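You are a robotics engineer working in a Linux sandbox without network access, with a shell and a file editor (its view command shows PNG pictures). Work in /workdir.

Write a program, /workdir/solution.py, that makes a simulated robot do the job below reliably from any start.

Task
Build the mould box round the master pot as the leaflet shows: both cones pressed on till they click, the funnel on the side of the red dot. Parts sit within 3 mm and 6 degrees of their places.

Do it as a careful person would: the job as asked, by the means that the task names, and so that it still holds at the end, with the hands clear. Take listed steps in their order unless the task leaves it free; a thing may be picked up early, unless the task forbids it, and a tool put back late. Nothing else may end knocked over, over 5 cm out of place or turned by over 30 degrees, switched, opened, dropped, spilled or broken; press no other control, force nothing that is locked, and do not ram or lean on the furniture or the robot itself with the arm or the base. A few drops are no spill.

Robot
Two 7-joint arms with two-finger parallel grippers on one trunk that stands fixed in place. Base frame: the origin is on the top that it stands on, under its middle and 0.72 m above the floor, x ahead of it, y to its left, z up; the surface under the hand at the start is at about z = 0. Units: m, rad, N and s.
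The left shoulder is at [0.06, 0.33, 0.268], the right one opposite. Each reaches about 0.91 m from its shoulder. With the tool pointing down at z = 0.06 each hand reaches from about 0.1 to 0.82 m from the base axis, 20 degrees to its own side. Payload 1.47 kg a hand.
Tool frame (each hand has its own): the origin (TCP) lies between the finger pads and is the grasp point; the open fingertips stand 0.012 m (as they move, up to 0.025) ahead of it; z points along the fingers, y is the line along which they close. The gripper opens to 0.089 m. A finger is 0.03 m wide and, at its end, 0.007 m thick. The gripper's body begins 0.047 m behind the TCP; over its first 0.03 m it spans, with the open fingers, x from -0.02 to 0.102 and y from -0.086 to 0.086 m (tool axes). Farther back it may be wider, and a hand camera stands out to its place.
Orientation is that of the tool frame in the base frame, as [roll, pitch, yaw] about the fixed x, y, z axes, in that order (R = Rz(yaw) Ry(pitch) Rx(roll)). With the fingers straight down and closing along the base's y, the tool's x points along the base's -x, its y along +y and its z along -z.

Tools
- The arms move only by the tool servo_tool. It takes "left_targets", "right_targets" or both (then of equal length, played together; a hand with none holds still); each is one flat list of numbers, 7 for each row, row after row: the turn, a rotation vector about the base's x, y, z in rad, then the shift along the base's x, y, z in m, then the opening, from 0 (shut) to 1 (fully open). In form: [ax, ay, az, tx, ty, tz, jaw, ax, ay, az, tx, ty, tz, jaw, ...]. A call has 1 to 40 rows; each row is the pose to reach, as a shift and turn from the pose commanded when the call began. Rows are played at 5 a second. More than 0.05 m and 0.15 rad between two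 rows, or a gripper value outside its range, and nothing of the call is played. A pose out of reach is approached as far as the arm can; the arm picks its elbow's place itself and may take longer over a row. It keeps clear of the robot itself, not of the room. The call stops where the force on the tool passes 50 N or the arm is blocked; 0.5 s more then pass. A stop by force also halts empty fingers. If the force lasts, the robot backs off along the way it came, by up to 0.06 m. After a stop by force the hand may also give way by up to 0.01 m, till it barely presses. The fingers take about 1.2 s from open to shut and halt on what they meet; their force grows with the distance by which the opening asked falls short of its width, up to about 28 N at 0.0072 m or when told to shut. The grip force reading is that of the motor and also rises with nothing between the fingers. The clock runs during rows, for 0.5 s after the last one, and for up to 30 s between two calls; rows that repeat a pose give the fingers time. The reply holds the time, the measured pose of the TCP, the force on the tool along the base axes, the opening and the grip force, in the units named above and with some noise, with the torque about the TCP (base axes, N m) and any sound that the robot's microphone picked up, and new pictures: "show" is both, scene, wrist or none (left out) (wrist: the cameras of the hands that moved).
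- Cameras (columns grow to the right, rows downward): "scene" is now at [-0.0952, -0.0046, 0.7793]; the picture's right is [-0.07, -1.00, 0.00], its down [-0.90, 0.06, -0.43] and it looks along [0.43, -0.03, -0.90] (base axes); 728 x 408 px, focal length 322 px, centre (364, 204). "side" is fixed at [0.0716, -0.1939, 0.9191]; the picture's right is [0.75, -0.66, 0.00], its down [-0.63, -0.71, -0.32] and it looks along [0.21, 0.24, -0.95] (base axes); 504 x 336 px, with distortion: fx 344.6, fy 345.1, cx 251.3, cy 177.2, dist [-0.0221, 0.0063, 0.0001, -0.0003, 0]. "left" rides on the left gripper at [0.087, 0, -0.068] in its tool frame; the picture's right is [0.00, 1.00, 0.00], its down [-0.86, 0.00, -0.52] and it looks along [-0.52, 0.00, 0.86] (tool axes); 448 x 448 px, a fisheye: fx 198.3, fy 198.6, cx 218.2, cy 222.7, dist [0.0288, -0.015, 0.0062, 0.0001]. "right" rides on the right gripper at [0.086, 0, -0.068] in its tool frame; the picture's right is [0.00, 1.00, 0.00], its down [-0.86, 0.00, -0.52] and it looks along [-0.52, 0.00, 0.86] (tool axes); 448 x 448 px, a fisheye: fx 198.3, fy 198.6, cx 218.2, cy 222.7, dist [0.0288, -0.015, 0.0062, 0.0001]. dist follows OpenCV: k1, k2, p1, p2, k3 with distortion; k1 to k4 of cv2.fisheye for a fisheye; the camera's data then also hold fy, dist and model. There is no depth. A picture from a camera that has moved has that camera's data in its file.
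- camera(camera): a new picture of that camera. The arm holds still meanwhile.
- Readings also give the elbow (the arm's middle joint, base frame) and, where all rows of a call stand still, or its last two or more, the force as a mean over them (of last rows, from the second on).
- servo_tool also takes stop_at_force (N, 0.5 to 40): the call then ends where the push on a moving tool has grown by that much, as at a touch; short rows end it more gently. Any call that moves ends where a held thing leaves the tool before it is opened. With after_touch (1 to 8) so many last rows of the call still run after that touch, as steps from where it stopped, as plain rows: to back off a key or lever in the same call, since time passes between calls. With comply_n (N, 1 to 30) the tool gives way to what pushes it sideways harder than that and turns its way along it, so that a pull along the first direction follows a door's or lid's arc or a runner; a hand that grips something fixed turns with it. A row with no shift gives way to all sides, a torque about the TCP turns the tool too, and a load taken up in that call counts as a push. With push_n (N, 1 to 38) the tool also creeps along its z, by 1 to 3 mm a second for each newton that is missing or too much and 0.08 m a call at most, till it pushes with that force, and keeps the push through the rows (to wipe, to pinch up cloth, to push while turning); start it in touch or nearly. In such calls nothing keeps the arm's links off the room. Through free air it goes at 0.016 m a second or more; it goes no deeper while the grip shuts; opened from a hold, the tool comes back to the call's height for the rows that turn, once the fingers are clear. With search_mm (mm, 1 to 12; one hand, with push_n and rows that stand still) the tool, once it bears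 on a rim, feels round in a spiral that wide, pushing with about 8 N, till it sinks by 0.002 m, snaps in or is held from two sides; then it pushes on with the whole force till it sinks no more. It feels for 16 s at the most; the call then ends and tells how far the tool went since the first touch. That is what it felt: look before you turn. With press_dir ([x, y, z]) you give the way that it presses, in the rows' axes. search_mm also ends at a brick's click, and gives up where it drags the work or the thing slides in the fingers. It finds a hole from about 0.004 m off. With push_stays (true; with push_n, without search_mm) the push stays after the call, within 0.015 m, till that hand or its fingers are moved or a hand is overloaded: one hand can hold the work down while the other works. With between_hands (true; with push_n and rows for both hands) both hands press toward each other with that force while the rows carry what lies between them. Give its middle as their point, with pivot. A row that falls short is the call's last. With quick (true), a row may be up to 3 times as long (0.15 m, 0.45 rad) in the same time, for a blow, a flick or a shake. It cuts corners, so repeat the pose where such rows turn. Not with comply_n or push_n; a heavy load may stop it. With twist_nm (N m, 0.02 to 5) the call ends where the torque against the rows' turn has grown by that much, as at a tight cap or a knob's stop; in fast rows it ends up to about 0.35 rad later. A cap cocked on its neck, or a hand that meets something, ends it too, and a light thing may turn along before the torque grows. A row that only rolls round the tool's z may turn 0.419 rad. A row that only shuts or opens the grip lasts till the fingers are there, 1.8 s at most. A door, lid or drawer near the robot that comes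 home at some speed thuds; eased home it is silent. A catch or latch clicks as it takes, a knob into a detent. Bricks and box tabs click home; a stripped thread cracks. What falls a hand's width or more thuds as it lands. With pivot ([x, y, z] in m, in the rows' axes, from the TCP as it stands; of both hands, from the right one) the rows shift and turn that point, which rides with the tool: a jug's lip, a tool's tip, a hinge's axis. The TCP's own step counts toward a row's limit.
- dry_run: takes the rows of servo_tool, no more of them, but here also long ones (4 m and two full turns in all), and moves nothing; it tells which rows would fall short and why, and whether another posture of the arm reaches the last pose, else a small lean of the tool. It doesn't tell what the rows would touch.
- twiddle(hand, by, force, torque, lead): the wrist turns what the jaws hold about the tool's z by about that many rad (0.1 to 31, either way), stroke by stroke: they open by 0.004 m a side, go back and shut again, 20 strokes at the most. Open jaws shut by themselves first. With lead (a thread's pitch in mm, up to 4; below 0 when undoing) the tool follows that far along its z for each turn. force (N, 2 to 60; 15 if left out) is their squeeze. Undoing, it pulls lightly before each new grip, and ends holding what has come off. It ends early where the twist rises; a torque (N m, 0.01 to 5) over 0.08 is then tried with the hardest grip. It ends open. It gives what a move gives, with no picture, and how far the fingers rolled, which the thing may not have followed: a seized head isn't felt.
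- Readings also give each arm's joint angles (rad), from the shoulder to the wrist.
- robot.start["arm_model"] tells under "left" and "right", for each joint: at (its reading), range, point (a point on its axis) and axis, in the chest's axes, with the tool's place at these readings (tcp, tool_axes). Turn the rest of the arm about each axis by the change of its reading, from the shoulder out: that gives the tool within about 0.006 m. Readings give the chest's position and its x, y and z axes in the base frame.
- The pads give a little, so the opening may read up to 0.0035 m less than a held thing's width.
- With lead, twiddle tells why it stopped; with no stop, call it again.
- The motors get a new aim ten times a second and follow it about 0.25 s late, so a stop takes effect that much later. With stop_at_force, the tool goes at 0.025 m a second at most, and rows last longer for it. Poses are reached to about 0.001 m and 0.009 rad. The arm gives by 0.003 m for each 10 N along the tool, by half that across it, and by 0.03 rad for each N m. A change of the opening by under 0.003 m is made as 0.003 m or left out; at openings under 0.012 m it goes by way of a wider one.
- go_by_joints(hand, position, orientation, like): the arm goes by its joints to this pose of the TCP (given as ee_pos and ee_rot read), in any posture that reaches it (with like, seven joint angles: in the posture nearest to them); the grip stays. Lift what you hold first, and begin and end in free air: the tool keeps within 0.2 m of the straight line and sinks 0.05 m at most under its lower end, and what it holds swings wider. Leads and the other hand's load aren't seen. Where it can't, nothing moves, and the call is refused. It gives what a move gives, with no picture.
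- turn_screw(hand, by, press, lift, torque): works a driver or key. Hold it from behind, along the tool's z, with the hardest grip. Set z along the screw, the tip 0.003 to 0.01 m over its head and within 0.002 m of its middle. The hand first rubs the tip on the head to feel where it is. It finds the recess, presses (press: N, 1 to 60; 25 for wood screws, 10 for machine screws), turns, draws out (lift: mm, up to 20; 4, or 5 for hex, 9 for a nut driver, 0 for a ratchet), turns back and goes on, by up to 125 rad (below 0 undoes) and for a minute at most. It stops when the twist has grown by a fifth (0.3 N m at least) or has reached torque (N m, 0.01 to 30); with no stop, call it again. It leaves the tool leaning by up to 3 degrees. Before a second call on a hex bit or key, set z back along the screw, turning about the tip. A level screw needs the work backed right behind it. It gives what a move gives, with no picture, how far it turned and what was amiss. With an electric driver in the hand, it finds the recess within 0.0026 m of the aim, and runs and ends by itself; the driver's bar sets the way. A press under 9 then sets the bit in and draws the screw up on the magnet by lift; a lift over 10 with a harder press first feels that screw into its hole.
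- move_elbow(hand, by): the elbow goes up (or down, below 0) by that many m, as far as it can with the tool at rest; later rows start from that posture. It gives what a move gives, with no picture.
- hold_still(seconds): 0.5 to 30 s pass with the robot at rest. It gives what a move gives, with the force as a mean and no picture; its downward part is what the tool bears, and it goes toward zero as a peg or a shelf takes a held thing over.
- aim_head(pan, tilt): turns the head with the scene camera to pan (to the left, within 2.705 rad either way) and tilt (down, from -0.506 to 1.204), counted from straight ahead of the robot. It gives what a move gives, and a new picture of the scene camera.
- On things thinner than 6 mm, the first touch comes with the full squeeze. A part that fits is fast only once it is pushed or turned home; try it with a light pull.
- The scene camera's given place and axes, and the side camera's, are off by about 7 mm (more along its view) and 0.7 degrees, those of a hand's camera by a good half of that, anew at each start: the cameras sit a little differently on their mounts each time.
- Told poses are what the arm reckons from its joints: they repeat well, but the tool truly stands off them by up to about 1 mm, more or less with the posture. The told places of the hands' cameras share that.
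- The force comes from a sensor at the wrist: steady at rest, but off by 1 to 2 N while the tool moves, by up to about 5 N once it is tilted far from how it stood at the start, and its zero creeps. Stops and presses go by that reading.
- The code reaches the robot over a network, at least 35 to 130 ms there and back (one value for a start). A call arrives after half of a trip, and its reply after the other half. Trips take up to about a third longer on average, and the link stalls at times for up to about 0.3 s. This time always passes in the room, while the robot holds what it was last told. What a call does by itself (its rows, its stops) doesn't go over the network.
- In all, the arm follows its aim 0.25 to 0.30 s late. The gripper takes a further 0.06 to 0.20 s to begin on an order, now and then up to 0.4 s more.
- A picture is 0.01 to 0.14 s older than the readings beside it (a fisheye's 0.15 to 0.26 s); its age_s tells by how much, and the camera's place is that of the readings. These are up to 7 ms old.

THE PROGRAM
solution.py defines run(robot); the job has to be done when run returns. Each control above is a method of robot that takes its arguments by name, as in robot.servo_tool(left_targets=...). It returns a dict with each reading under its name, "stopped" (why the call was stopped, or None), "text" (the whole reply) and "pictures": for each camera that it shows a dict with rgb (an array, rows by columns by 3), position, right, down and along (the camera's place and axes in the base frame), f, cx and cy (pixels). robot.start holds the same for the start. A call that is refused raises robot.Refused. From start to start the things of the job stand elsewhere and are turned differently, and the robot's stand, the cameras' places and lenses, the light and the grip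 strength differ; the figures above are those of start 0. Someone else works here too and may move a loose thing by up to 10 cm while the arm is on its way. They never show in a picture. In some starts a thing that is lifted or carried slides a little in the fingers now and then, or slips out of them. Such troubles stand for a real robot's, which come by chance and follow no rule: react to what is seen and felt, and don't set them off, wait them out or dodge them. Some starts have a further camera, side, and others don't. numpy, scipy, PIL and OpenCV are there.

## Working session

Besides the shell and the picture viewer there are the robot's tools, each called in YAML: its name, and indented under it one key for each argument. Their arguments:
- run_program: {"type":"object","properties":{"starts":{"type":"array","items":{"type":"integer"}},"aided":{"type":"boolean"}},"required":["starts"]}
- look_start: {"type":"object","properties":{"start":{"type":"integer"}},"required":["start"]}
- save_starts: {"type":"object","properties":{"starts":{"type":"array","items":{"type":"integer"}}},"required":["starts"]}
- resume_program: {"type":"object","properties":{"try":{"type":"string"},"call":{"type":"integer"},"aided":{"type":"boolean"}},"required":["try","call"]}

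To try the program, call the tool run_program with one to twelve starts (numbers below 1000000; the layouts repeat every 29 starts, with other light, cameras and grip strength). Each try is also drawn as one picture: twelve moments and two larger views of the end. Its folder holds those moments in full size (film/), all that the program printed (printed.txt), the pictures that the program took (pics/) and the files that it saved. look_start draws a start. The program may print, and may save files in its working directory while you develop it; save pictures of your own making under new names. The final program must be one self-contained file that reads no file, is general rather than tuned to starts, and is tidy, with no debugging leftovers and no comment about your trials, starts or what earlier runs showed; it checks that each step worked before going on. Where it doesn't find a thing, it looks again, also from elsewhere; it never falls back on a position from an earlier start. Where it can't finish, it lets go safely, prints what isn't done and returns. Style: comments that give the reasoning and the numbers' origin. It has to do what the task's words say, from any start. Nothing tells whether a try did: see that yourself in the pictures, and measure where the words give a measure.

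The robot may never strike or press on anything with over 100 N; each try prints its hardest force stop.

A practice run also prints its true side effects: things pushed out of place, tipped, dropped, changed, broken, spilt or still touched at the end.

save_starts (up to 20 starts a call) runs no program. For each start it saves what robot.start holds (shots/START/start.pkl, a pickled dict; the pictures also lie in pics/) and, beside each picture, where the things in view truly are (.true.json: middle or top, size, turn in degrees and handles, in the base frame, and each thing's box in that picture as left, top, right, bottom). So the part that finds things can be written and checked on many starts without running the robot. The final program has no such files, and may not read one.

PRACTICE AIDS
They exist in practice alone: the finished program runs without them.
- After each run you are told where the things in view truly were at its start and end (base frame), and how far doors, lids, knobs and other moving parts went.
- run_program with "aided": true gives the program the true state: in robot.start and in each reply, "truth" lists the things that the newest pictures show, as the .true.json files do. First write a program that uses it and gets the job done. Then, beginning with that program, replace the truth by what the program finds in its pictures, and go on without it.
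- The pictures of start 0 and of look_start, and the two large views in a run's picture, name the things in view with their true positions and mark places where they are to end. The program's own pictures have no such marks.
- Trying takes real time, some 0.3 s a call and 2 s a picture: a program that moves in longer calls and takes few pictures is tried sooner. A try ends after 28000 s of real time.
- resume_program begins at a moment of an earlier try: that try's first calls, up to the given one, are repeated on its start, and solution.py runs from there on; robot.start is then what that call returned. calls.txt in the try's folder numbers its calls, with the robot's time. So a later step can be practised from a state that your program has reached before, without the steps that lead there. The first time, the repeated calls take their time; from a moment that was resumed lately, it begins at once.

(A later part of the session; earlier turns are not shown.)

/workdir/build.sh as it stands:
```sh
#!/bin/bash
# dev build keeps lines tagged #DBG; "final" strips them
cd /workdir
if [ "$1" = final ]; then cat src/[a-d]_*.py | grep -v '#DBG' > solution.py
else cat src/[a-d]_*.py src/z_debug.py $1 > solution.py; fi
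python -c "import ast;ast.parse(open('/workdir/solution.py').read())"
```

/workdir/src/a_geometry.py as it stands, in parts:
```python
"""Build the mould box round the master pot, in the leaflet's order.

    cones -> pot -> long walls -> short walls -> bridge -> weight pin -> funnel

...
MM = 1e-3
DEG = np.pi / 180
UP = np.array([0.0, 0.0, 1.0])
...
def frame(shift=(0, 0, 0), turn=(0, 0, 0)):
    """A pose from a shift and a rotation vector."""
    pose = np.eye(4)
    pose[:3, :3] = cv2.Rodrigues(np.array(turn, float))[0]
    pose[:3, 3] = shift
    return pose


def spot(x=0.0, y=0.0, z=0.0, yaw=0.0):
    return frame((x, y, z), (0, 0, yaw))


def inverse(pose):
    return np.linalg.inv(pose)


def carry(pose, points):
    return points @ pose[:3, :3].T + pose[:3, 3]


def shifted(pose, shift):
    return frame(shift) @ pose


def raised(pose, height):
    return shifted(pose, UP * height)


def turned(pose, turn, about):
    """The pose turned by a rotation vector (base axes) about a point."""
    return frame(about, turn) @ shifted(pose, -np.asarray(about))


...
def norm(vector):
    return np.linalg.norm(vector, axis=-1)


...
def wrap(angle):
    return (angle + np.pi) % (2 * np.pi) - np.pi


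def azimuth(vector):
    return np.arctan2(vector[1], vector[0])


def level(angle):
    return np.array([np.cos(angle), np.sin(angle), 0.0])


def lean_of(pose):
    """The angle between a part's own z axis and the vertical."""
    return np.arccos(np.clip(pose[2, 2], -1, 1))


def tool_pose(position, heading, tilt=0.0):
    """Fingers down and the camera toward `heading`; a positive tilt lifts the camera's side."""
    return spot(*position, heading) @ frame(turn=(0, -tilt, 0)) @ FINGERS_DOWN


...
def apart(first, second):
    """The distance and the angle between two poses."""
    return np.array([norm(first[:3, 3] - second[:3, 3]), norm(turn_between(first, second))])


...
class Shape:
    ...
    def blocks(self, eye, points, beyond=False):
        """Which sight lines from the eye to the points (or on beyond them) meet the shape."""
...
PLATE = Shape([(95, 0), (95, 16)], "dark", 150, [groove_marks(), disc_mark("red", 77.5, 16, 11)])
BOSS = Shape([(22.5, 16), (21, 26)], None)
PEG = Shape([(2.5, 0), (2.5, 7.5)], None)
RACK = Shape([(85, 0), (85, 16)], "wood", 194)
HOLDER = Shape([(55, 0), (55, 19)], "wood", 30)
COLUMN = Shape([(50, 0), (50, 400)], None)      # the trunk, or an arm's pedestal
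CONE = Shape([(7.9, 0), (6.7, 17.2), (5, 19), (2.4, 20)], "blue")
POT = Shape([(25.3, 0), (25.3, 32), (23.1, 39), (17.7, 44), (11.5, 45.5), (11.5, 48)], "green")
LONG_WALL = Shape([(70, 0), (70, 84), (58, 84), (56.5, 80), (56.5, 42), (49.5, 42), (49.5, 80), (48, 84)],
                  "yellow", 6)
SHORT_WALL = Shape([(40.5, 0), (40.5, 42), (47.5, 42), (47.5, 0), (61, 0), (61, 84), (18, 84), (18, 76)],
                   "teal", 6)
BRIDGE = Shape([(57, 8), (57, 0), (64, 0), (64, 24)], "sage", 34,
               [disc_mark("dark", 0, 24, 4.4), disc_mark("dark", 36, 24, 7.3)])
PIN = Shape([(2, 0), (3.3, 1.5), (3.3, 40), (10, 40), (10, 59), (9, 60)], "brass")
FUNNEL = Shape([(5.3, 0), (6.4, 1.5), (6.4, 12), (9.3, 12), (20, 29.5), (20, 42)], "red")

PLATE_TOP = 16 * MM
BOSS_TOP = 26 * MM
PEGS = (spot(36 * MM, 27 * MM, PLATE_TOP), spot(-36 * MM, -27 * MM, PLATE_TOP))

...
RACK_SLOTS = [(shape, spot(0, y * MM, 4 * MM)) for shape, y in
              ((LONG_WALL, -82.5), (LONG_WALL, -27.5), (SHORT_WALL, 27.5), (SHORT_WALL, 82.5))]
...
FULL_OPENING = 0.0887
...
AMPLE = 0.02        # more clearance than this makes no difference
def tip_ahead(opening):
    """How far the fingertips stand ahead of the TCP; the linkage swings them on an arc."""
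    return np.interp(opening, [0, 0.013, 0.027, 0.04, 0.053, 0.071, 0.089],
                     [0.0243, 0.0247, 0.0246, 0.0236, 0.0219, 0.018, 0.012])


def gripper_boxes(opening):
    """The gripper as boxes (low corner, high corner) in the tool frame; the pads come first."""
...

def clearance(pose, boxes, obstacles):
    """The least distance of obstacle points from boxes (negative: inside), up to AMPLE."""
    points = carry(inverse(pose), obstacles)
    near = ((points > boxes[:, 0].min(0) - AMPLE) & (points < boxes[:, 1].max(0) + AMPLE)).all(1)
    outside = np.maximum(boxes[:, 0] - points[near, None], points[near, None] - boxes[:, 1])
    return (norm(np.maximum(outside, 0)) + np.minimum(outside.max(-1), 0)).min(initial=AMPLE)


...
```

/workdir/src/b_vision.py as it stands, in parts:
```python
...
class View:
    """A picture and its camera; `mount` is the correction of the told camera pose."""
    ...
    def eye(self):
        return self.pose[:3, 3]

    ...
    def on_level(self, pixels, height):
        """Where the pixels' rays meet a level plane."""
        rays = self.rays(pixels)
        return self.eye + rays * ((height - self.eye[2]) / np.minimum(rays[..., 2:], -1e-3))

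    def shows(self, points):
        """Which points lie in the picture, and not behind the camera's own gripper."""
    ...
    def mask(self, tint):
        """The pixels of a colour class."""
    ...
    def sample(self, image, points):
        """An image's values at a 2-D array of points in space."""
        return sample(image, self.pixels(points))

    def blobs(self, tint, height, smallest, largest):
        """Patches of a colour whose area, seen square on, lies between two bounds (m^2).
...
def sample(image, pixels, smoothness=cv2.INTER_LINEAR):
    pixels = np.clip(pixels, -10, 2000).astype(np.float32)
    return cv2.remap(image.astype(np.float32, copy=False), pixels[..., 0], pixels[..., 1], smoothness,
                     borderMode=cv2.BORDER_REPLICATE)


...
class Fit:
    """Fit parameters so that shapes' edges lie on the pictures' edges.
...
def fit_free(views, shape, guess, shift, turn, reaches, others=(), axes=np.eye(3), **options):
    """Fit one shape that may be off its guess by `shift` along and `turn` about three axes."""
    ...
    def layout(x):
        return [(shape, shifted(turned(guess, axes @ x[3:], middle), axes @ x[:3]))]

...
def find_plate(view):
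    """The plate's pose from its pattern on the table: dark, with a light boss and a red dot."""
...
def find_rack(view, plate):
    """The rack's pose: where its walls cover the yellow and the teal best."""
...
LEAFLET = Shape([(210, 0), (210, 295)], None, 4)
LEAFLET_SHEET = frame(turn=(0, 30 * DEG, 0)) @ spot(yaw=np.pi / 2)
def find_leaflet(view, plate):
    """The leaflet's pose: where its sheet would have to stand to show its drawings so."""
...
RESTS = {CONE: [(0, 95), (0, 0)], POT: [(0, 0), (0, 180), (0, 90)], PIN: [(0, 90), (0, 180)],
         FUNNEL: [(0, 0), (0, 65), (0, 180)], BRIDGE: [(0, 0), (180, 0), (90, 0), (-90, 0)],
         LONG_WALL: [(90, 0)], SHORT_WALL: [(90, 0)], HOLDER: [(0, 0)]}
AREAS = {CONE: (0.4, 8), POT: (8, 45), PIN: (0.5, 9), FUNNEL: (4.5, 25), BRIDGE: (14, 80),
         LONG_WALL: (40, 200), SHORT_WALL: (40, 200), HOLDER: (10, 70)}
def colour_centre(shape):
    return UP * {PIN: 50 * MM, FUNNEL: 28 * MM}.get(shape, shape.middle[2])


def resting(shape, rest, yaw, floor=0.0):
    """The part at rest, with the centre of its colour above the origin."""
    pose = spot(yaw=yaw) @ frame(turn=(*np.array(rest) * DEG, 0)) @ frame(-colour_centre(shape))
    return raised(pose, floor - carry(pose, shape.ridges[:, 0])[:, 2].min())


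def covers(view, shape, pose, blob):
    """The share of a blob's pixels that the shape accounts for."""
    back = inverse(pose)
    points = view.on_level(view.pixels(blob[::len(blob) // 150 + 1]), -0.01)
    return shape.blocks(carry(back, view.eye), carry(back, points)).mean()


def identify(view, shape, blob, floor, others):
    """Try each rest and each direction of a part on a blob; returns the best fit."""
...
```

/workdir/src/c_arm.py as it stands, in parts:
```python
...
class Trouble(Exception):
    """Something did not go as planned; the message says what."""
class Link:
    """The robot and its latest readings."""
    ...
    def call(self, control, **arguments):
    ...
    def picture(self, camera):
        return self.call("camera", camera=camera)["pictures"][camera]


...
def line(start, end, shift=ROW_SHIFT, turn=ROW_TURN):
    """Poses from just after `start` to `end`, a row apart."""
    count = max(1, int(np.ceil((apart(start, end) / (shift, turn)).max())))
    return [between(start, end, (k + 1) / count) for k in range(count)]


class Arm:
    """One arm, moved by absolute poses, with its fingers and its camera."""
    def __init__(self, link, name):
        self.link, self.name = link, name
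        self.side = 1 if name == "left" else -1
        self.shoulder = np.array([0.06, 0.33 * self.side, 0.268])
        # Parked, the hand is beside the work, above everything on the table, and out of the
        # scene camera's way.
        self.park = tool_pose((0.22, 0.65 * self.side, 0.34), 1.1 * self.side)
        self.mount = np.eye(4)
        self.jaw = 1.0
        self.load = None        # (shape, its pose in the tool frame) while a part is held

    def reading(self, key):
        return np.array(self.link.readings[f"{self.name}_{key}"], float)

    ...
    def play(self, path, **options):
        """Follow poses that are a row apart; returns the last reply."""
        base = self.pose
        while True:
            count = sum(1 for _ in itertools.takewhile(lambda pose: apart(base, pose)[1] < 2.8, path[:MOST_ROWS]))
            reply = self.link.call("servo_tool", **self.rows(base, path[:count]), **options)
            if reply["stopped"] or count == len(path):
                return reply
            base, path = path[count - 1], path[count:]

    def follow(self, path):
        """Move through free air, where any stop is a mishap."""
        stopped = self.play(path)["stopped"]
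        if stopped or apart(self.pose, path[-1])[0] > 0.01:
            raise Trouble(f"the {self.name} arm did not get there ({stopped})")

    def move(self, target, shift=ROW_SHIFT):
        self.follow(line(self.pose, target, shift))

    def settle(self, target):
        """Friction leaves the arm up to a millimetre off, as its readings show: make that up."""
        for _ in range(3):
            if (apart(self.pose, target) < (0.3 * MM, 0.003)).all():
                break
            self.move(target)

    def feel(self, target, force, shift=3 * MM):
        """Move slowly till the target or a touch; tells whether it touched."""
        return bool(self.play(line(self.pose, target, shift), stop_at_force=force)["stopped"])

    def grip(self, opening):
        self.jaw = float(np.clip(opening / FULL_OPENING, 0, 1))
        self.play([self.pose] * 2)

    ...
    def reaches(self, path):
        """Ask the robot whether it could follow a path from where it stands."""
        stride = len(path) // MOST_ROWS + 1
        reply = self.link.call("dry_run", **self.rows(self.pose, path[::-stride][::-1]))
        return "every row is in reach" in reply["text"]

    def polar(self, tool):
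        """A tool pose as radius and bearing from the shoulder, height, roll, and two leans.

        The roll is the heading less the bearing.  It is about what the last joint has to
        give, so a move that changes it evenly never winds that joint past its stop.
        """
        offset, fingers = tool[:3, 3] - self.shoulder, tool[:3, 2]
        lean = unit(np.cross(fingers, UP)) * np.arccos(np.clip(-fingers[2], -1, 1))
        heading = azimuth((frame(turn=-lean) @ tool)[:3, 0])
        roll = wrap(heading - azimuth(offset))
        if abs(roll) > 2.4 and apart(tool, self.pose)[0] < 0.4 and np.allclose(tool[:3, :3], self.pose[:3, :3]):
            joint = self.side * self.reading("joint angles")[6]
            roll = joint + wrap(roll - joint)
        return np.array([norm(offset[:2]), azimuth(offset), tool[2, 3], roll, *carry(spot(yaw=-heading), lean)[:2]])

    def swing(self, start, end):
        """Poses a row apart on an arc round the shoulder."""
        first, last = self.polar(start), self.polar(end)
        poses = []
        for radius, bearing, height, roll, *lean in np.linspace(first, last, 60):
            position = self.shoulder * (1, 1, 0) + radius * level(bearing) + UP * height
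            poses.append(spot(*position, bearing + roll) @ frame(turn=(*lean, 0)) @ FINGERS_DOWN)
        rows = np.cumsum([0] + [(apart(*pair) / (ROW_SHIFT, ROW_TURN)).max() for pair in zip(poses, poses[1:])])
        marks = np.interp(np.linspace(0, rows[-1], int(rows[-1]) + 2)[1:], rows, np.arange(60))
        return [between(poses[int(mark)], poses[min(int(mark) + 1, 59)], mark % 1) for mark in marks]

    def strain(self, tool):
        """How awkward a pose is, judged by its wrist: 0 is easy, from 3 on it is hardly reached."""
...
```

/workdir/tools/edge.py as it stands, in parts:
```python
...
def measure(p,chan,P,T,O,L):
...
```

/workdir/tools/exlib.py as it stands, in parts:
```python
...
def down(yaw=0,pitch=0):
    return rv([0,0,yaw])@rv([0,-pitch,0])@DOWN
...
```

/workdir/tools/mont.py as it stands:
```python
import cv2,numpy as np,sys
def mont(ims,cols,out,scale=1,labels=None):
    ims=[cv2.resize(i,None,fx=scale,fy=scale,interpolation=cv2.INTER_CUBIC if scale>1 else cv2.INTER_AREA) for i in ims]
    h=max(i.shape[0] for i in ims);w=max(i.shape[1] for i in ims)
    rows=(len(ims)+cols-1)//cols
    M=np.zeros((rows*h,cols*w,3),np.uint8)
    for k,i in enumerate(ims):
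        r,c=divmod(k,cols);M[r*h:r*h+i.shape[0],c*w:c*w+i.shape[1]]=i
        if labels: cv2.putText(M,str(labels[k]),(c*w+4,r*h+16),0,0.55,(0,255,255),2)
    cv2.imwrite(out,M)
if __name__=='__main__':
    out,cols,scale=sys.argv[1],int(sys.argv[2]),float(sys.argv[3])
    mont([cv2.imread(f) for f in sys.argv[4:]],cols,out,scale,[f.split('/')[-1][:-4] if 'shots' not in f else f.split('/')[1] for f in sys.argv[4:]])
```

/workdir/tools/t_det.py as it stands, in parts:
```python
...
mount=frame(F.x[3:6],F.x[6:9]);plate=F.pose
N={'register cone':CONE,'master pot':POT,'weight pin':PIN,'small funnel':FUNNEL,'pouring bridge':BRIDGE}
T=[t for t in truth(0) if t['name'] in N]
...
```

```bash
cd /workdir && python - <<'EOF'
s=open('src/c_arm.py').read()
s=s.replace('''        roll = wrap(heading - azimuth(offset))
        if abs(roll) > 2.4 and apart(tool, self.pose)[0] < 0.4 and np.allclose(tool[:3, :3], self.pose[:3, :3]):
            joint = self.side * self.reading("joint angles")[6]
            roll = joint + wrap(roll - joint)
        return np.array([norm(offset[:2]), azimuth(offset), tool[2, 3], roll, *carry(spot(yaw=-heading), lean)[:2]])
''','''        return np.array([norm(offset[:2]), azimuth(offset), tool[2, 3], wrap(heading - azimuth(offset)),
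                         *carry(spot(yaw=-heading), lean)[:2]])
''')
s=s.replace('''        first, last = self.polar(start), self.polar(end)
''','''        first, last = self.polar(start), self.polar(end)
        if apart(start, self.pose)[1] < 1e-6:       # near half a turn, only the joint tells which way round
            joint = self.side * self.reading("joint angles")[6]
            first[3] = joint + wrap(first[3] - joint)
''')
open('src/c_arm.py','w').write(s)
s=open('src/a_geometry.py').read()
a=s.index("def clearance(")
s=s[:a]+'''def clearances(pose, boxes, obstacles):
    """Each box's least distance from obstacle points (negative: inside), up to AMPLE."""
    points = carry(inverse(pose), obstacles)
    near = ((points > boxes[:, 0].min(0) - AMPLE) & (points < boxes[:, 1].max(0) + AMPLE)).all(1)
    return box_distances(boxes, points[near, None]).min(0, initial=AMPLE)


def box_distances(boxes, points):
    outside = np.maximum(boxes[:, 0] - points, points - boxes[:, 1])
    return norm(np.maximum(outside, 0)) + np.minimum(outside.max(-1), 0)


def lowest_points(pose, boxes):
    """The height of each box's lowest corner."""
    return pose[2, 3] + (boxes * pose[2, :3]).min(1).sum(1)
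'''
open('src/a_geometry.py','w').write(s)
EOF
cat > src/c_bench.py <<'EOF'


# --------------------------------------------------------------------------- the map

class Loose:
    """A loose thing as last seen; `merit` is that of its fit, 0 if it was only glimpsed."""

    def __init__(self, shape, pose, merit=0.0):
        self.shape, self.pose, self.merit = shape, pose, merit

    @property
    def centre(self):
        return carry(self.pose, colour_centre(self.shape))


# Pads and fingers are steered by close measurement and may pass nearer than the rest.
LEEWAY = np.array([5, 5, 3, 3] + [0] * 9) * MM
LEAST_ROOM = 5.5 * MM


class Bench:
    """What is known of the table: the fixed things, the parts built in, the loose things."""

    def __init__(self):
        self.plate = self.rack = self.leaflet = None
        self.built = []     # (shape, its pose in the plate's frame)
        self.loose = []

    def on_plate(self):
        """What stands on the plate, in its frame."""
        return [(BOSS, np.eye(4)), *((PEG, peg) for peg in PEGS), *self.built]

    def things(self, without=None):
        """Everything as (shape, pose)."""
        things = [(COLUMN, spot(x, y)) for x, y in ((0, 0), (0.06, 0.33), (0.06, -0.33))]
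        if self.plate is not None:
            things += [(PLATE, self.plate), *((shape, self.plate @ seat) for shape, seat in self.on_plate())]
        if self.rack is not None:
            things.append((RACK, self.rack))
        if self.leaflet is not None:
            things.append((LEAFLET, self.leaflet @ LEAFLET_SHEET))
        return things + [(thing.shape, thing.pose) for thing in self.loose if thing is not without]

    def gaps(self, pose, boxes, things):
        """How far each of some boxes is from the table and from the things."""
        gaps, back = np.minimum(lowest_points(pose, boxes), AMPLE), inverse(pose)
        for shape, place in things:
            if box_distances(boxes, carry(back @ place, shape.middle)).min() < shape.radius + AMPLE:
                gaps = np.minimum(gaps, clearances(inverse(place) @ pose, boxes, shape.skin))
        return gaps

    def crowding(self, tool, opening, things):
        """A cost that grows as the gripper nears things: 0 with room to spare, inf without room."""
        room = self.gaps(tool, gripper_boxes(opening), things) + LEEWAY
        return np.inf if room.min() < LEAST_ROOM else np.maximum(1 - room / 0.014, 0).sum() * 2

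    def floor_under(self, point):
        """The height of the level surface at a point: table, plate, boss or rack."""
        levels = [shape.high[2] for shape, pose in ((PLATE, self.plate), (BOSS, self.plate), (RACK, self.rack))
                  if pose is not None and (np.abs(carry(inverse(pose), point)[:2]) < shape.high[:2]).all()]
        return max(levels, default=0.0)

    def explains(self, view, shape, blob):
        """Whether a patch of colour belongs to something that is not a loose part."""
        if abs(blob[:, 1].mean() - self.plate[1, 3]) > 0.47 or norm(blob.mean(0)[:2]) > 0.8:
            return True     # the neighbouring kit and the side table begin there
        if shape is FUNNEL and np.median(norm(view.on_level(view.pixels(blob), PLATE_TOP)
                                              - carry(self.plate, RED_DOT))) < 13 * MM:
            return True
        alike = {PIN: (RACK, LONG_WALL), HOLDER: (RACK, LONG_WALL, PIN), BRIDGE: (POT, LONG_WALL, SHORT_WALL)}
        known = [(other, self.plate @ seat) for other, seat in self.built if other is shape]
        known += [(other, pose) for other, pose in self.things() if other in (LEAFLET, *alike.get(shape, ()))]
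        return sum(covers(view, other, pose, blob, front=other is LEAFLET) for other, pose in known) > 0.5

    def survey(self, view, shapes=(POT, BRIDGE, FUNNEL, CONE, PIN, HOLDER)):
        """Bring the loose things up to date with a picture."""
        for shape in shapes:
            height = carry(resting(shape, RESTS[shape][0], 0), colour_centre(shape))[2]
            seen = [self.sighting(view, shape, blob)
                    for blob in view.blobs(shape.tint, height, *np.array(AREAS[shape]) * 1e-4)
                    if not self.explains(view, shape, blob)]
            seen = [thing for thing in seen if thing]
            for old in [thing for thing in self.loose if thing.shape is shape]:
                same = [new for new in seen if norm(new.centre - old.centre) < max(shape.radius * 0.6, 0.014)]
                if same and not same[0].merit and old.merit:
                    seen.remove(same[0])
                elif same or self.misses(view, old):
                    self.loose.remove(old)
            self.loose += seen

    def sighting(self, view, shape, blob):
        """Fit a patch that is near and well inside the picture; just note any other."""
        pixels = view.pixels(blob)
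        floor = self.floor_under(view.on_level(pixels.mean(0), 0.025))
        pose = resting(shape, RESTS[shape][0], azimuth(np.linalg.eigh(np.cov(blob[:, :2].T))[1][:, 1]), floor)
        centre = carry(pose, colour_centre(shape))
        glimpse = Loose(shape, shifted(pose, view.on_level(pixels.mean(0), centre[2]) - centre))
        ring = glimpse.centre + 0.7 * shape.radius * np.array([level(k * np.pi / 4) for k in range(8)])
        if view.bend is None or norm(glimpse.centre - view.eye) > 0.13 + 4 * shape.radius or not view.shows(ring).all():
            return glimpse
        others = [thing for thing in self.things() if thing[0] is not shape or thing[1][2, 3] > 0.03]
        fit = identify(view, shape, blob, floor, others)
        return Loose(shape, fit.pose, fit.merit) if fit.merit > 0.25 else glimpse

    def misses(self, view, thing):
        """Whether a picture gives a clear sight of a thing's place, and the thing is not there."""
        centre = thing.centre[None]
        if not view.shows(centre)[0] or view.bend is None or norm(centre[0] - view.eye) > 0.3:
            return False
        hidden = any(shape.blocks(carry(inverse(pose), view.eye), carry(inverse(pose), centre))[0]
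                     for shape, pose in self.things(without=thing))
        return not hidden and view.sample(view.mask(thing.shape.tint), centre[None])[0, 0] < 0.5
EOF
python - <<'EOF'
s=open('/workdir/src/a_geometry.py').read()
s=s.replace('''PLATE_TOP = 16 * MM
''','''PLATE_TOP = 16 * MM
RED_DOT = np.array([77.5, 0, 16]) * MM
''')
open('/workdir/src/a_geometry.py','w').write(s)
s=open('/workdir/src/b_vision.py').read()
s=s.replace('''def covers(view, shape, pose, blob):
    """The share of a blob's pixels that the shape accounts for."""
    back = inverse(pose)
    points = view.on_level(view.pixels(blob[::len(blob) // 150 + 1]), -0.01)
''','''def covers(view, shape, pose, blob):
    """The share of a blob's pixels that the shape accounts for."""
    back = inverse(pose)
    points = view.on_level(view.pixels(blob[::len(blob) // 150 + 1]), -0.001)
''')
open('/workdir/src/b_vision.py','w').write(s)
s=open('/workdir/src/c_bench.py').read()
s=s.replace(", front=other is LEAFLET","")
open('/workdir/src/c_bench.py','w').write(s)
EOF
```

```text
(no output)
```

```bash
cd /workdir && cat > src/d_hands.py <<'EOF'


# --------------------------------------------------------------------------- taking and carrying

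# How parts are taken, by whether they lie: the height in the part of the point between the
# pads, the width there, that point's place on the pads (along x, back from the tip), the
# offsets along the part (all in mm), and the tilts of the tool (degrees), the best first.
GRIPS = {(CONE, False): (10, 15, (0, 4), [0], [0, 15]),
         (CONE, True): (10, 15, (-10, 6), [0], [-5, 0, 5]),
         (POT, False): (24, 51, (0, 9), [0], [0, 20, -15, 40]),
         (FUNNEL, False): (36, 40, (0, 9), [0], [0, 20, -15, 40]),
         (FUNNEL, True): (36, 40, (0, 9), [0], [-10, 0, -20, 10]),
         (PIN, True): (50, 20, (-7, 8), [0], [-13, -7, 0, 7]),
         (BRIDGE, False): (16, 34, (0, 8), [0, 15, -15, 30, -30], [0, 20, -15, 40]),
         (LONG_WALL, False): (70, 6, (0, 12), [0, 15, -15, 28, -28], [0, 20, -15, 40]),
         (SHORT_WALL, False): (64, 6, (0, 10), [0, 12, -12], [0, 20, -15, 40])}
HEADINGS = np.arange(0, 360, 15) * DEG
SPARE = 16 * MM         # the open fingers leave this much more than a part's width
HOVER = 0.06            # from here a hand looks at the part before it goes down to it


def lies(pose):
    return abs(pose[2, 2]) < 0.7


def grasps(shape, pose, floor):
    """Ways to take a part as it rests: (cost, tool pose, width)."""
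    height, width, (along_pad, from_tip), offsets, tilts = GRIPS[shape, lies(pose)]
    if not shape.spun:
        headings = azimuth(pose[:3, 0]) + np.array([0, np.pi])
    elif lies(pose):    # with the part's top toward the camera, tilting the tool stands it up
        headings = [azimuth(pose[:3, 2])]
    else:
        headings = HEADINGS
    on_pad = np.array([along_pad * MM, 0, tip_ahead(width * MM) - from_tip * MM])
    for heading, offset, tilt in itertools.product(headings, offsets, tilts):
        tool = tool_pose(carry(pose, np.array([offset, 0, height]) * MM), heading, tilt * DEG) @ frame(-on_pad)
        tips = lowest_points(tool, gripper_boxes(width * MM)[:1])[0]
        yield (0.5 * tilts.index(tilt) + abs(offset) / 25, raised(tool, max(0, floor + 1.5 * MM - tips)), width * MM)


def all_round(pose):
    """A round part's pose at each heading."""
    return [turned(pose, UP * heading, pose[:3, 3]) for heading in HEADINGS]


class Hands:
    """Both arms, and how they get about among the things of the bench."""

    def __init__(self, robot):
        self.link = Link(robot)
        self.arms = [Arm(self.link, name) for name in ("left", "right")]
        self.bench = Bench()

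    def is_clear(self, tool, opening, load, things, margin):
        bodies = [(tool, gripper_boxes(opening))] + ([(tool @ load[1], load[0].box)] if load else [])
        return all(self.bench.gaps(*body, things).min() >= margin for body in bodies)

    def routes(self, arm, end, opening, things):
        """Clear ways to a pose, the lowest first: straight up, round the shoulder, straight down."""
        start = arm.pose
        lowest = max(start[2, 3], end[2, 3])
        for detour in (False, True):
            for height in np.arange(lowest, max(lowest, 0.36) + 0.01, 0.025):
                corners = [raised(pose, height - pose[2, 3]) for pose in (start, end)]
                if detour:      # out in front, well away from the trunk
                    corners.insert(1, tool_pose((0.33, 0.1 * arm.side, height), -0.7 * arm.side))
                arc = [pose for pair in zip(corners, corners[1:]) for pose in arm.swing(*pair)]
                if all(self.is_clear(pose, opening, arm.load, things, 0.012) for pose in arc):
                    # The corners are repeated, as the arm lags and would cut them.
                    yield [*line(start, corners[0]), corners[0], *arc, corners[-1], *line(corners[-1], end)]
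                    break

    def way_to(self, arm, tool, hover, opening, things):
        """A clear path to a pose `hover` above `tool` from which the arm also reaches `tool`."""
        for other in self.arms:
            if other is not arm:
                self.park(other)
        end = raised(tool, hover)
        for path in self.routes(arm, end, opening, things):
            if arm.reaches(path + line(end, tool)):
                return path
        return None

    def park(self, arm):
        if apart(arm.pose, arm.park)[0] > 0.02:
            paths = list(self.routes(arm, arm.park, arm.opening, self.bench.things()))
            if not paths:
                raise Trouble(f"the {arm.name} arm has no clear way out")
            arm.follow(next((path for path in paths if arm.reaches(path)), paths[0]))

    def effort(self, arm, tool):
        """The cost of a pose to an arm: its strain, and a little for the way there."""
        here, there = arm.polar(arm.pose), arm.polar(tool)
        return arm.strain(tool) + 0.2 * abs(here[3] - there[3]) + 1.5 * apart(arm.pose, tool)[0]

    def go_to_best(self, arms, tools, hover, opening, things):
        """Go to above the best of some tool poses; returns the arm and that pose's index."""
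        crowding = [self.bench.crowding(tool, opening, things) for tool in tools]
        options = [(self.effort(arm, tool) + crowding[k], k, arm) for arm in arms for k, tool in enumerate(tools)]
        for cost, k, arm in sorted(options, key=lambda option: option[0])[:16]:
            path = cost < np.inf and self.way_to(arm, tools[k], hover, opening, things)
            if path:
                arm.follow(path)
                return arm, k
        raise Trouble("no clear pose is in reach")

    def look_at(self, point, height, arms=None):
        """Bring a hand's camera over a point and take a picture."""
        tools = [tool_pose(point + UP * height - level(heading) * back, heading)
                 for heading in HEADINGS[::2] for back in (0.03, 0.08)]
        arm, _ = self.go_to_best(arms or self.arms, tools, 0, FULL_OPENING, self.bench.things())
        return arm, self.look(arm)

    def look(self, arm, shapes=LOOSE_SHAPES):
        view = arm.look()
        self.bench.plate = arm.plate
        self.bench.survey(view, shapes)
        trace_view(self, view)  #DBG
        return view

    def plan(self, thing, goals):
        """The best way to take a thing so that it can be put into one of the goal poses.

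        Returns the arm, the tool's pose, the width, and the path to above that pose.
        """
        bench, others = self.bench, self.bench.things(without=thing)
        known = {}

        def once(what, tool, work):
            key = what, np.round(tool, 3).tobytes()
            if key not in known:
                known[key] = work()
            return known[key]

        options = []
        for cost, pick, width in grasps(thing.shape, thing.pose, bench.floor_under(thing.centre)):
            cost += bench.crowding(pick, width + SPARE, bench.things())
            efforts = [self.effort(arm, pick) for arm in self.arms]
            for goal in goals if cost < np.inf else ():
                place = goal @ inverse(thing.pose) @ pick
                crowding = once("room", place, lambda: bench.crowding(place, width + SPARE, others))
                for arm, effort in zip(self.arms, efforts):
                    total = cost + effort + crowding + once(arm, place, lambda: arm.strain(place))
                    if total < np.inf:
                        options.append((total + 0.1 * apart(pick, place)[1], arm, pick, place, width))
        options.sort(key=lambda option: option[0])
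        asked = len(known)
        for total, arm, pick, place, width in options:
            if len(known) > asked + 30:
                break
            path = once((arm, "way"), pick, lambda: self.way_to(arm, pick, HOVER, width + SPARE, bench.things()))
            if path and once((arm, "way"), place, lambda: self.way_to(arm, place, HOVER, width, others)):
                trace(f"plan {arm.name} cost {total:.1f} pick {show(pick)} place {show(place)} asked {len(known) - asked}")  #DBG
                return arm, pick, width, path
        return None

    def nearest(self, shape, point):
        return min((thing for thing in self.bench.loose if thing.shape is shape),
                   key=lambda thing: norm(thing.centre - point), default=None)

    def take(self, thing, goals, measure):
        """Pick a thing up; `measure(arm, thing)` looks again and returns it as it is now."""
        for _ in range(4):
            plan = self.plan(thing, goals)
            if not plan:
                raise Trouble("no way to take it and put it in was found")
            arm, pick, width, path = plan
            arm.jaw = (width + SPARE) / FULL_OPENING
            arm.follow(path)
            before, thing = thing, measure(arm, thing)
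            ways = grasps(thing.shape, thing.pose, self.bench.floor_under(thing.centre))
            way = min((tool for _, tool, _ in ways), key=lambda tool: apart(tool, pick) @ (10, 1))
            if (thing.merit and (apart(way, pick) < (0.012, 0.3)).all()
                    and self.bench.crowding(way, width + SPARE, self.bench.things()) < np.inf):
                break
        else:
            raise Trouble("it keeps turning up elsewhere")
        arm.move(raised(way, HOVER))
        if arm.feel(raised(way, 3 * MM), 4, 5 * MM):
            raise Trouble("the fingers touched something on the way down")
        arm.settle(raised(way, 3 * MM))
        arm.feel(way, 3)
        arm.grip(0)
        trace(f"gripped {arm.opening * 1000:.1f} of {width * 1000:.0f}; off {np.round((arm.pose - way)[:3, 3] * 1000, 1)}")  #DBG
        if not width - 4.5 * MM < arm.opening < width + 2.5 * MM:
            arm.grip(width + SPARE)
            raise Trouble("the fingers did not close on it")
        held = inverse(arm.pose) @ thing.pose
        held[1, 3] = 0      # the fingers centre what they take
        arm.load = thing.shape, held
        self.bench.loose.remove(thing)
        arm.move(raised(arm.pose, 0.03), 0.015)
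        return arm

    def bring(self, arm, goals, hover):
        """Carry the load to above the best of its goal poses, which is returned."""
        tools = [goal @ inverse(arm.load[1]) for goal in goals]
        return goals[self.go_to_best([arm], tools, hover, arm.opening + SPARE, self.bench.things())[1]]

    def let_go(self, arm):
        arm.grip(arm.opening + SPARE)
        arm.load = None
        arm.move(raised(arm.pose, 0.025), 0.01)
        arm.move(raised(arm.pose, HOVER - 0.025))
EOF
python - <<'EOF'
s=open('/workdir/src/c_bench.py').read()
s=s.replace("shapes=(POT, BRIDGE, FUNNEL, CONE, PIN, HOLDER)","shapes=LOOSE_SHAPES")
s=s.replace('''# Pads and fingers are steered''','''LOOSE_SHAPES = (POT, BRIDGE, FUNNEL, CONE, PIN, HOLDER)
# Pads and fingers are steered''')
open('/workdir/src/c_bench.py','w').write(s)
s=open('/workdir/src/c_arm.py').read()
s=s.replace('''        self.mount = np.eye(4)
''','''        self.mount = np.eye(4)
        self.plate = None       # the plate as this arm measures it: the arms differ by a millimetre or two
''')
open('/workdir/src/c_arm.py','w').write(s)
EOF
cat > src/e_job.py <<'EOF'


# --------------------------------------------------------------------------- the job

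GROOVE_FLOOR = 10 * MM


class Builder(Hands):
    """The steps of the leaflet."""

    def prepare(self):
        bench = self.bench
        for arm in self.arms:
            arm.follow(line(arm.pose, raised(arm.pose, 0.36 - arm.pose[2, 3])))
            self.park(arm)
        view = View(self.link.picture("scene"))
        bench.plate = find_plate(view)
        bench.rack, bench.leaflet = find_rack(view, bench.plate), find_leaflet(view, bench.plate)
        trace("scene", show(bench.plate), show(bench.rack), show(bench.leaflet))  #DBG
        rough = bench.plate
        bench.loose = [Loose(shape, bench.rack @ slot) for shape, slot in RACK_SLOTS]
        views = [view for arm in self.arms for view in self.calibrate(arm)]
        # The scene camera is off by up to 2 cm; the plate, now measured, tells by how much.
        shift = frame(bench.plate[:3, 3] - rough[:3, 3])
        view.pose, bench.rack, bench.leaflet = shift @ view.pose, shift @ bench.rack, shift @ bench.leaflet
        self.measure_rack(views)
        for seen in (view, *views):
            bench.survey(seen)
        trace_view(self, view)  #DBG

    def calibrate(self, arm):
        """Find the camera's true mount, and the plate, from three sides of the plate."""
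        bench, views = self.bench, []
        centre = bench.plate[:3, 3]
        bearing = azimuth(centre - arm.shoulder)
        for roll, height in ((1.6, 0.12), (0, 0.17), (-1.6, 0.12)):
            tools = [tool_pose(centre + UP * height - level(bearing + roll + turn) * 0.02, bearing + roll + turn)
                     for turn in (0, 0.3, -0.3)]
            self.go_to_best([arm], tools, 0, FULL_OPENING, bench.things())
            views.append(arm.look())
        guess = find_plate(views[1])
        fit = Fit(views, lambda x: [(PLATE, guess @ spot(x[0], x[1], 0, x[2]))],
                  [0.02, 0.02, 0.1, 0.005, 0.005, 0.008, 0.008, 0.008, 0.008], [14, 10, 6, 4, 3, 2, 2],
                  [(BOSS, guess)], lambda x: frame(x[3:6], x[6:]))
        trace(f"calibrated {arm.name}", show(fit.pose), np.round(fit.x * 1000, 1), f"{fit.share:.2f} {fit.merit:.2f}")  #DBG
        trace_fit(f"cal", fit)  #DBG
        arm.mount = frame(fit.x[3:6], fit.x[6:])
        arm.plate = bench.plate = fit.pose
        return views

    def measure_rack(self, views):
        bench = self.bench
        fit = Fit(views, lambda x: [(shape, bench.rack @ spot(x[0], x[1], 0, x[2]) @ slot) for shape, slot in RACK_SLOTS],
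                  [0.01, 0.01, 0.05], [10, 7, 4, 3, 2], [(RACK, bench.rack)])
        bench.rack = bench.rack @ spot(fit.x[0], fit.x[1], 0, fit.x[2])
        bench.loose = [Loose(shape, bench.rack @ slot, fit.merit) for shape, slot in RACK_SLOTS]
        trace("rack", show(bench.rack), f"{fit.share:.2f} {fit.merit:.2f}")  #DBG
        trace_fit("rack", fit)  #DBG

    def remeasure(self, arm, thing):
        view = self.look(arm)
        if thing.shape in (LONG_WALL, SHORT_WALL):
            fit = fit_free([view], thing.shape, thing.pose, (0.004, 0.003, 0.0003), (0.03, 0.003, 0.02), [7, 4, 3, 2],
                           self.bench.things(without=thing), thing.pose[:3, :3], creases=True)
            trace_fit("wall", fit)  #DBG
            thing.pose, thing.merit = fit.pose, fit.merit
            return thing
        found = self.nearest(thing.shape, thing.centre)
        if not found:
            raise Trouble("it is gone")
        return found

    def locate(self, shape):
        things = [thing for thing in self.bench.loose if thing.shape is shape]
        thing = min(things, key=lambda thing: (not thing.merit, norm(thing.centre - self.bench.plate[:3, 3])))
        if not thing.merit:
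            self.look_at(thing.centre, 0.08)
            thing = self.nearest(shape, thing.centre)
        return thing

    def sight(self, arm, goal):
        """One picture of the load and the plate: the tool pose that puts the load at a goal."""
        bench = self.bench
        shape, held = arm.load
        view = arm.look()
        tool = arm.pose
        load = fit_free([view], shape, tool @ held, (0.003, 0.001, 0.001), (0.01, 0.03, 0.01), [6, 4, 2, 2],
                        axes=tool[:3, :3], creases=not shape.spun)
        others = [thing for thing in bench.things() if thing[0] is not PLATE] + [(shape, load.pose)]
        plate = fit_free([view], PLATE, bench.plate, 0.0015, 0.005, [3, 2, 2], others)
        trace_fit("held", load)  #DBG
        trace_fit("plate", plate)  #DBG
        arm.load = shape, inverse(tool) @ load.pose
        return plate.pose @ inverse(bench.plate) @ goal @ inverse(arm.load[1])

    def stand_cone(self):
        thing = self.locate(CONE)
        top = self.bench.plate @ spot(z=BOSS_TOP)
        goals = [top @ resting(CONE, (0, lean), heading) for heading in HEADINGS for lean in (16, 20, 24)]
        arm = self.take(thing, goals, self.remeasure)
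        goal = self.bring(arm, goals, 0.02)
        target = goal @ inverse(arm.load[1])
        self.sight(arm, goal)
        touched = arm.feel(raised(target, -3 * MM), 2, 2 * MM)
        trace("stood", touched, np.round((arm.pose - target)[:3, 3] * 1000, 1))  #DBG
        self.let_go(arm)
        self.bench.loose.append(Loose(CONE, top))
        self.look(arm)
EOF
sed -i 's/\[a-d\]/[a-e]/g' build.sh
cat > src/z_debug.py <<'EOF'


# =========================================================================== development only
import os, pickle, time
NAMES = {v: k for k, v in list(globals().items()) if isinstance(v, Shape)}
DEV = dict(calls=0, truth={}, tiles=[], t0=time.time(), link=None, sheet=0)
TRUE_NAMES = {"register cone": CONE, "master pot": POT, "weight pin": PIN, "small funnel": FUNNEL,
              "pouring bridge": BRIDGE, "long wall": LONG_WALL, "short wall": SHORT_WALL}
np.set_printoptions(suppress=True, linewidth=200)


def trace(*words):
    link = DEV["link"]
    print(f"[{DEV['calls']} {link.readings['time_s'] if link else 0:.0f}s]", *words, flush=True)


def show(pose):
    if pose is None:
        return "None"
    if pose[2, 2] < 0.3 and abs(pose[2, 1]) < 0.3:
        return f"{np.round(pose[:3, 3] * 1000).astype(int)} h{wrap(azimuth(pose[:3, 1]) + np.pi / 2) / DEG:.0f} t{np.arctan2(pose[2, 0], -pose[2, 2]) / DEG:.0f}"
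    return f"{np.round(pose[:3, 3] * 1000, 1)} yaw{azimuth(pose[:3, 0]) / DEG:.1f} lean{lean_of(pose) / DEG:.1f}"


def trace_call(link, control, arguments, reply):
    DEV["link"] = link
    if control != "dry_run":
        DEV["calls"] += 1
    elif "every row" not in reply["text"]:
        trace("   dry:", reply["text"][:150])
    if "truth" in reply and reply.get("pictures"):
        DEV["truth"] = reply["truth"]
    extra = {k: v for k, v in reply.items() if not k.startswith(("left_", "right_")) and k not in
             ("stopped", "text", "time_s", "pictures", "chest position", "chest axes", "head pan, tilt", "truth", "taken")}
    if control == "servo_tool" and (extra or (reply["stopped"] and "as much as was asked" not in reply["stopped"])):
        trace("   reply:", reply["stopped"], extra)


def true_of(shape, point):
    truth = DEV["truth"]
    things = truth.get("things", []) if isinstance(truth, dict) else truth
    things = [t for t in things if TRUE_NAMES.get(t["name"]) is shape]
    return min(things, key=lambda t: norm(t["centre"] - point), default=None)


def trace_view(hands, view):
    words = []
    for thing in hands.bench.loose:
        if thing.shape in (LONG_WALL, SHORT_WALL) and not lies(thing.pose):
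            continue
        middle = carry(thing.pose, thing.shape.middle)
        true = true_of(thing.shape, middle)
        error = f" e{np.round((middle - true['centre']) * 1000).astype(int)}" if true and thing.merit else ""
        yaw = azimuth(thing.pose[:3, 2 if lies(thing.pose) else 0]) / DEG
        words.append(f"{NAMES[thing.shape]}{np.round(middle[:2] * 1000).astype(int)} l{lean_of(thing.pose) / DEG:.0f} y{yaw:.0f} m{thing.merit:.2f}{error}")
    trace("map", " | ".join(words))


def trace_fit(name, fit):
    trace(f"   fit {name}: x {np.round(fit.x * 1000, 1)} share {fit.share:.2f} merit {fit.merit:.2f} n {fit.count}")
    things = fit.layout(fit.x)
    for view in {id(m[0]): m[0] for m in fit.matches}.values():
        image = np.clip(view.rgb, 0, 255).astype(np.uint8)[..., ::-1]
        matches = [m for m in fit.matches if m[0] is view]
        model = np.vstack([view.pixels(carry(things[m[1]][1], m[2])) for m in matches])
        low = np.maximum(model.min(0) - 22, 0).astype(int)
        high = np.minimum(model.max(0) + 22, view.size).astype(int)
        if (high <= low).any():
            continue
        scale = 330 / max(high - low)
        image = cv2.resize(image[low[1]:high[1], low[0]:high[0]], None, fx=scale, fy=scale, interpolation=cv2.INTER_CUBIC)
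        found = np.vstack([m[3][m[5]] for m in matches])
        for points, colour in ((found, (0, 255, 0)), (model, (255, 0, 255))):
            for point in np.round((points - low + 0.5) * scale - 0.5).astype(int):
                cv2.circle(image, tuple(int(v) for v in point), 1 if scale > 3 else 0, colour, -1)
        tile = np.zeros((332, 332, 3), np.uint8)
        tile[:image.shape[0], :image.shape[1]] = image
        cv2.putText(tile, f"{DEV['calls']} {name} {fit.share:.2f}", (3, 15), 0, 0.5, (0, 255, 255), 1)
        cv2.imwrite(f"fit_{DEV['calls']:04d}_{len(DEV['tiles']):03d}_{name}.jpg", tile, [1, 92])
        DEV["tiles"].append(name)


class _Saver(pickle.Pickler):
    def persistent_id(self, thing):
        return NAMES[thing] if isinstance(thing, Shape) else None


class _Loader(pickle.Unpickler):
    def persistent_load(self, name):
        return globals()[name]


def checkpoint(builder, name):
    bench = builder.bench
    state = dict(bench={k: v for k, v in vars(bench).items() if k != "loose"}, loose=[vars(t) for t in bench.loose],
                 arms=[{k: v for k, v in vars(arm).items() if k != "link"} for arm in builder.arms], calls=DEV["calls"])
    with open(f"state_{name}.pkl", "wb") as file:
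        _Saver(file).dump(state)
    trace(f"CHECKPOINT {name} real {time.time() - DEV['t0']:.0f}s")


def restore(builder, path):
    state = _Loader(open(path, "rb")).load()
    vars(builder.bench).update(state["bench"])
    builder.bench.loose = [Loose(**t) for t in state["loose"]]
    for arm, values in zip(builder.arms, state["arms"]):
        vars(arm).update(values)
    DEV["calls"] = state["calls"]
    builder.link.call("hold_still", seconds=0.5)
EOF
mkdir -p exp; cat > exp/e1.py <<'EOF'
def run(robot):
    b = Builder(robot)
    b.prepare()
    checkpoint(b, "prepared")
    b.stand_cone()
    checkpoint(b, "stood")
EOF
./build.sh exp/e1.py && python -c "import solution"
```

```text
(no output)
```

run_program:
  starts: [0]
  aided: true

```text
start 0: the program crashed; ended at 83 s after 47 calls; force stops 0; side effects: none; picture: runs/008_start0/film.png
truly, at the start (base frame, m): master pot middle [0.454, -0.089, 0.024], turned 87.0 degrees; long wall middle [0.257, 0.215, 0.046], turned -90.0 degrees; short wall middle [0.367, 0.215, 0.046], turned -90.0 degrees; long wall middle [0.312, 0.215, 0.046], turned -90.0 degrees; short wall middle [0.422, 0.215, 0.046], turned -90.0 degrees; pouring bridge middle [0.138, -0.078, 0.012], turned 133.0 degrees; weight pin middle [0.281, -0.202, 0.01], turned 63.0 degrees; small funnel middle [0.253, -0.311, 0.021], turned -108.0 degrees; register cone middle [0.308, -0.133, 0.007], turned 166.0 degrees; register cone middle [0.39, -0.146, 0.007], turned 33.0 degrees; mould box leaflet middle [0.635, -0.001, 0.128], turned -91.0 degrees
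truly, at the end (base frame, m): master pot middle [0.454, -0.089, 0.024], turned 87.0 degrees; long wall middle [0.257, 0.215, 0.046], turned -90.0 degrees; short wall middle [0.367, 0.215, 0.046], turned -90.0 degrees; long wall middle [0.312, 0.215, 0.046], turned -90.0 degrees; short wall middle [0.422, 0.215, 0.046], turned -90.0 degrees; pouring bridge middle [0.138, -0.078, 0.012], turned 133.0 degrees; weight pin middle [0.281, -0.202, 0.01], turned 63.0 degrees; small funnel middle [0.253, -0.311, 0.021], turned -108.0 degrees; register cone middle [0.372, -0.122, 0.007], turned -61.0 degrees; register cone middle [0.39, -0.146, 0.007], turned 33.0 degrees; mould box leaflet middle [0.635, -0.001, 0.128], turned -91.0 degrees; votive lid middle [0.34, 0.82, 0.015], turned -70.0 degrees; sliding pin middle [0.327, -0.515, 0.016], turned -83.0 degrees; sliding pin middle [0.267, -0.515, 0.016], turned -91.0 degrees; votive candle middle [0.34, 0.92, 0.027], turned 90.0 degrees; votive mould middle [0.417, -0.54, 0.025], turned 90.0 degrees
.00 0.89
[28 66s]    fit cal: x [-6.  -0.2  1.1 -2.1 -4.8 -9.5 -6.9  3.   2.2] share 1.00 merit 0.89 n 756
[28 66s] rack [340.3 214.3   0. ] yaw-89.9 lean0.0 0.80 0.56
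[28 66s]    fit rack: x [-2.5 -2.5 21. ] share 0.80 merit 0.56 n 721
[28 66s] map HOLDER[ 311 -273] l0 y180 m0.64 | HOLDER[-94 266] l0 y-176 m0.00 | BRIDGE[139 -92] l180 y134 m0.44 e[  1 -14   0] | POT[456 -91] l0 y21 m0.84 e[ 2 -2  0] | FUNNEL[ 252 -320] l0 y73 m0.00 | HOLDER[-197   60] l0 y-147 m0.00 | CONE[ 389 -150] l95 y45 m0.00 | CONE[ 309 -136] l95 y178 m0.00 | PIN[ 300 -231] l90 y87 m0.00
[28 66s] CHECKPOINT prepared real 46s
[29 71s]    reply: None {"right joints allow a turn about the tool's z of": [2.443, -5.236]}
[30 71s]    reply: None {"right joints allow a turn about the tool's z of": [2.443, -5.236]}
[31 71s] map HOLDER[ 311 -273] l0 y180 m0.64 | HOLDER[-94 266] l0 y-176 m0.00 | BRIDGE[139 -92] l180 y134 m0.44 e[  1 -14   0] | POT[456 -91] l0 y21 m0.84 e[ 2 -2  0] | HOLDER[-197   60] l0 y-147 m0.00 | FUNNEL[ 253 -306] l0 y-136 m0.00 | CONE[ 391 -148] l95 y33 m0.72 e[ 1 -2  0] | CONE[ 309 -135] l95 y166 m0.67 e[ 1 -2  0] | PIN[ 281 -204] l90 y-28 m0.58 e[ 0 -2  0]
[31 71s] plan right cost 4.7 pick [ 298 -132   27] h166 t-5 place [345 -15  56] h120 t66 asked 2
[32 79s]    reply: None {"right joints allow a turn about the tool's z of": [4.363, -2.443]}
[33 82s]    reply: None {"right joints allow a turn about the tool's z of": [5.934, -1.745]}
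[34 82s]    reply: None {"right joints allow a turn about the tool's z of": [5.934, -1.745]}
[35 82s] map HOLDER[-94 266] l0 y-176 m0.00 | BRIDGE[139 -92] l180 y134 m0.44 e[  1 -14   0] | POT[456 -91] l0 y21 m0.84 e[ 2 -2  0] | HOLDER[-197   60] l0 y-147 m0.00 | CONE[ 391 -148] l95 y33 m0.72 e[ 1 -2  0] | FUNNEL[ 255 -315] l0 y10 m0.89 e[ 2 -4  0] | CONE[ 372 -127] l95 y176 m0.00 | PIN[ 280 -207] l90 y-18 m0.42 e[-1 -5  0] | HOLDER[ 313 -272] l0 y-180 m0.72
Traceback (most recent call last):
  File "solution.py", line 1414, in run
    b.stand_cone()
    ~~~~~~~~~~~~^^
  File "solution.py", line 1292, in stand_cone
    arm = self.take(thing, goals, self.remeasure)
  File "solution.py", line 1154, in take
    raise Trouble("no way to take it and put it in was found")
<run_path>.Trouble: no way to take it and put it in was found
```

```bash
cd /workdir && head -c 2500 runs/008_start0/printed.txt; ls runs/008_start0; python tools/mont.py view/a.png 4 1 runs/008_start0/fit_*.jpg
```

```text
[1 1s]    reply: None {"left joints allow a turn about the tool's z of": [0.698, -5.76]}
[2 6s]    reply: None {"left joints allow a turn about the tool's z of": [3.316, -4.014]}
[3 10s]    reply: None {"left joints allow a turn about the tool's z of": [4.363, -2.967]}
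[4 11s]    reply: None {"right joints allow a turn about the tool's z of": [5.76, -1.396]}
[5 16s]    reply: None {"right joints allow a turn about the tool's z of": [4.014, -3.316]}
[6 20s]    reply: None {"right joints allow a turn about the tool's z of": [2.967, -4.363]}
[7 20s] scene [342.   0.   0.] yaw-90.0 lean0.0 [347.  213.8   0. ] yaw-91.1 lean0.0 [557.1   2.    0. ] yaw-2.5 lean0.0
[8 28s]    reply: None {"left joints allow a turn about the tool's z of": [4.363, -1.571]}
[9 28s]    reply: None {"left joints allow a turn about the tool's z of": [4.363, -1.571]}
[11 32s]    reply: None {"left joints allow a turn about the tool's z of": [3.316, -2.793]}
[12 33s]    reply: None {"left joints allow a turn about the tool's z of": [3.316, -2.793]}
[14 37s]    reply: None {"left joints allow a turn about the tool's z of": [1.571, -4.363]}
[15 38s]    reply: None {"left joints allow a turn about the tool's z of": [1.571, -4.363]}
[16 38s] calibrated left [337.3  -0.9   0. ] yaw-90.2 lean0.0 [ 0.9  3.3 -3.1  0.2 -4.4 -2.4 -0.3 -2.7 -1. ] 1.00 0.85
[16 38s]    fit cal: x [ 0.9  3.3 -3.1  0.2 -4.4 -2.4 -0.3 -2.7 -1. ] share 1.00 merit 0.85 n 756
[17 45s]    reply: None {"left joints allow a turn about the tool's z of": [4.014, -3.316]}
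[18 47s]    reply: None {"left joints allow a turn about the tool's z of": [4.363, -3.142]}
[19 53s]    reply: None {"right joints allow a turn about the tool's z of": [4.189, -2.094]}
[20 56s]    reply: None {"right joints allow a turn about the tool's z of": [4.363, -1.571]}
[21 56s]    reply: None {"right joints allow a turn about the tool's z of": [4.363, -1.571]}
[23 60s]    reply: None {"right joints allow a turn about the tool's z of": [3.316, -2.793]}
[24 60s]    reply: None {"right joints allow a turn about the tool's z of": [3.316, -2.793]}
[26 65s]    reply: None {"right joints allow a turn about the tool's z of": [1.571, -4.363]}
[27 66s]    reply: None {"right joints allow a turn about the tool's z of": [1.571, -4.363]}
[28 66s] calibrated right [337.8  -2.    0. ] yaw-89.9 lean0.0 [-6.  -0.2  1.1 -2.1 -4.8 -9.5 -6.9  3.   2.2] 1.00 0.89
[28 66s]    fit cal: x [-6.  -0.2  1.1 -2.1 -4.8 -9.5 -6.9  3.   2.2] share 1.00 merit 0.89 n 756
[28 66s] rack calls.txt
film
film.png
fit_0016_000_cal.jpg
fit_0016_001_cal.jpg
fit_0016_002_cal.jpg
fit_0028_003_cal.jpg
fit_0028_004_cal.jpg
fit_0028_005_cal.jpg
fit_0028_006_rack.jpg
fit_0028_007_rack.jpg
fit_0028_008_rack.jpg
fit_0028_009_rack.jpg
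fit_0028_010_rack.jpg
fit_0028_011_rack.jpg
pics
printed.txt
solution.py
state_prepared.pkl
```

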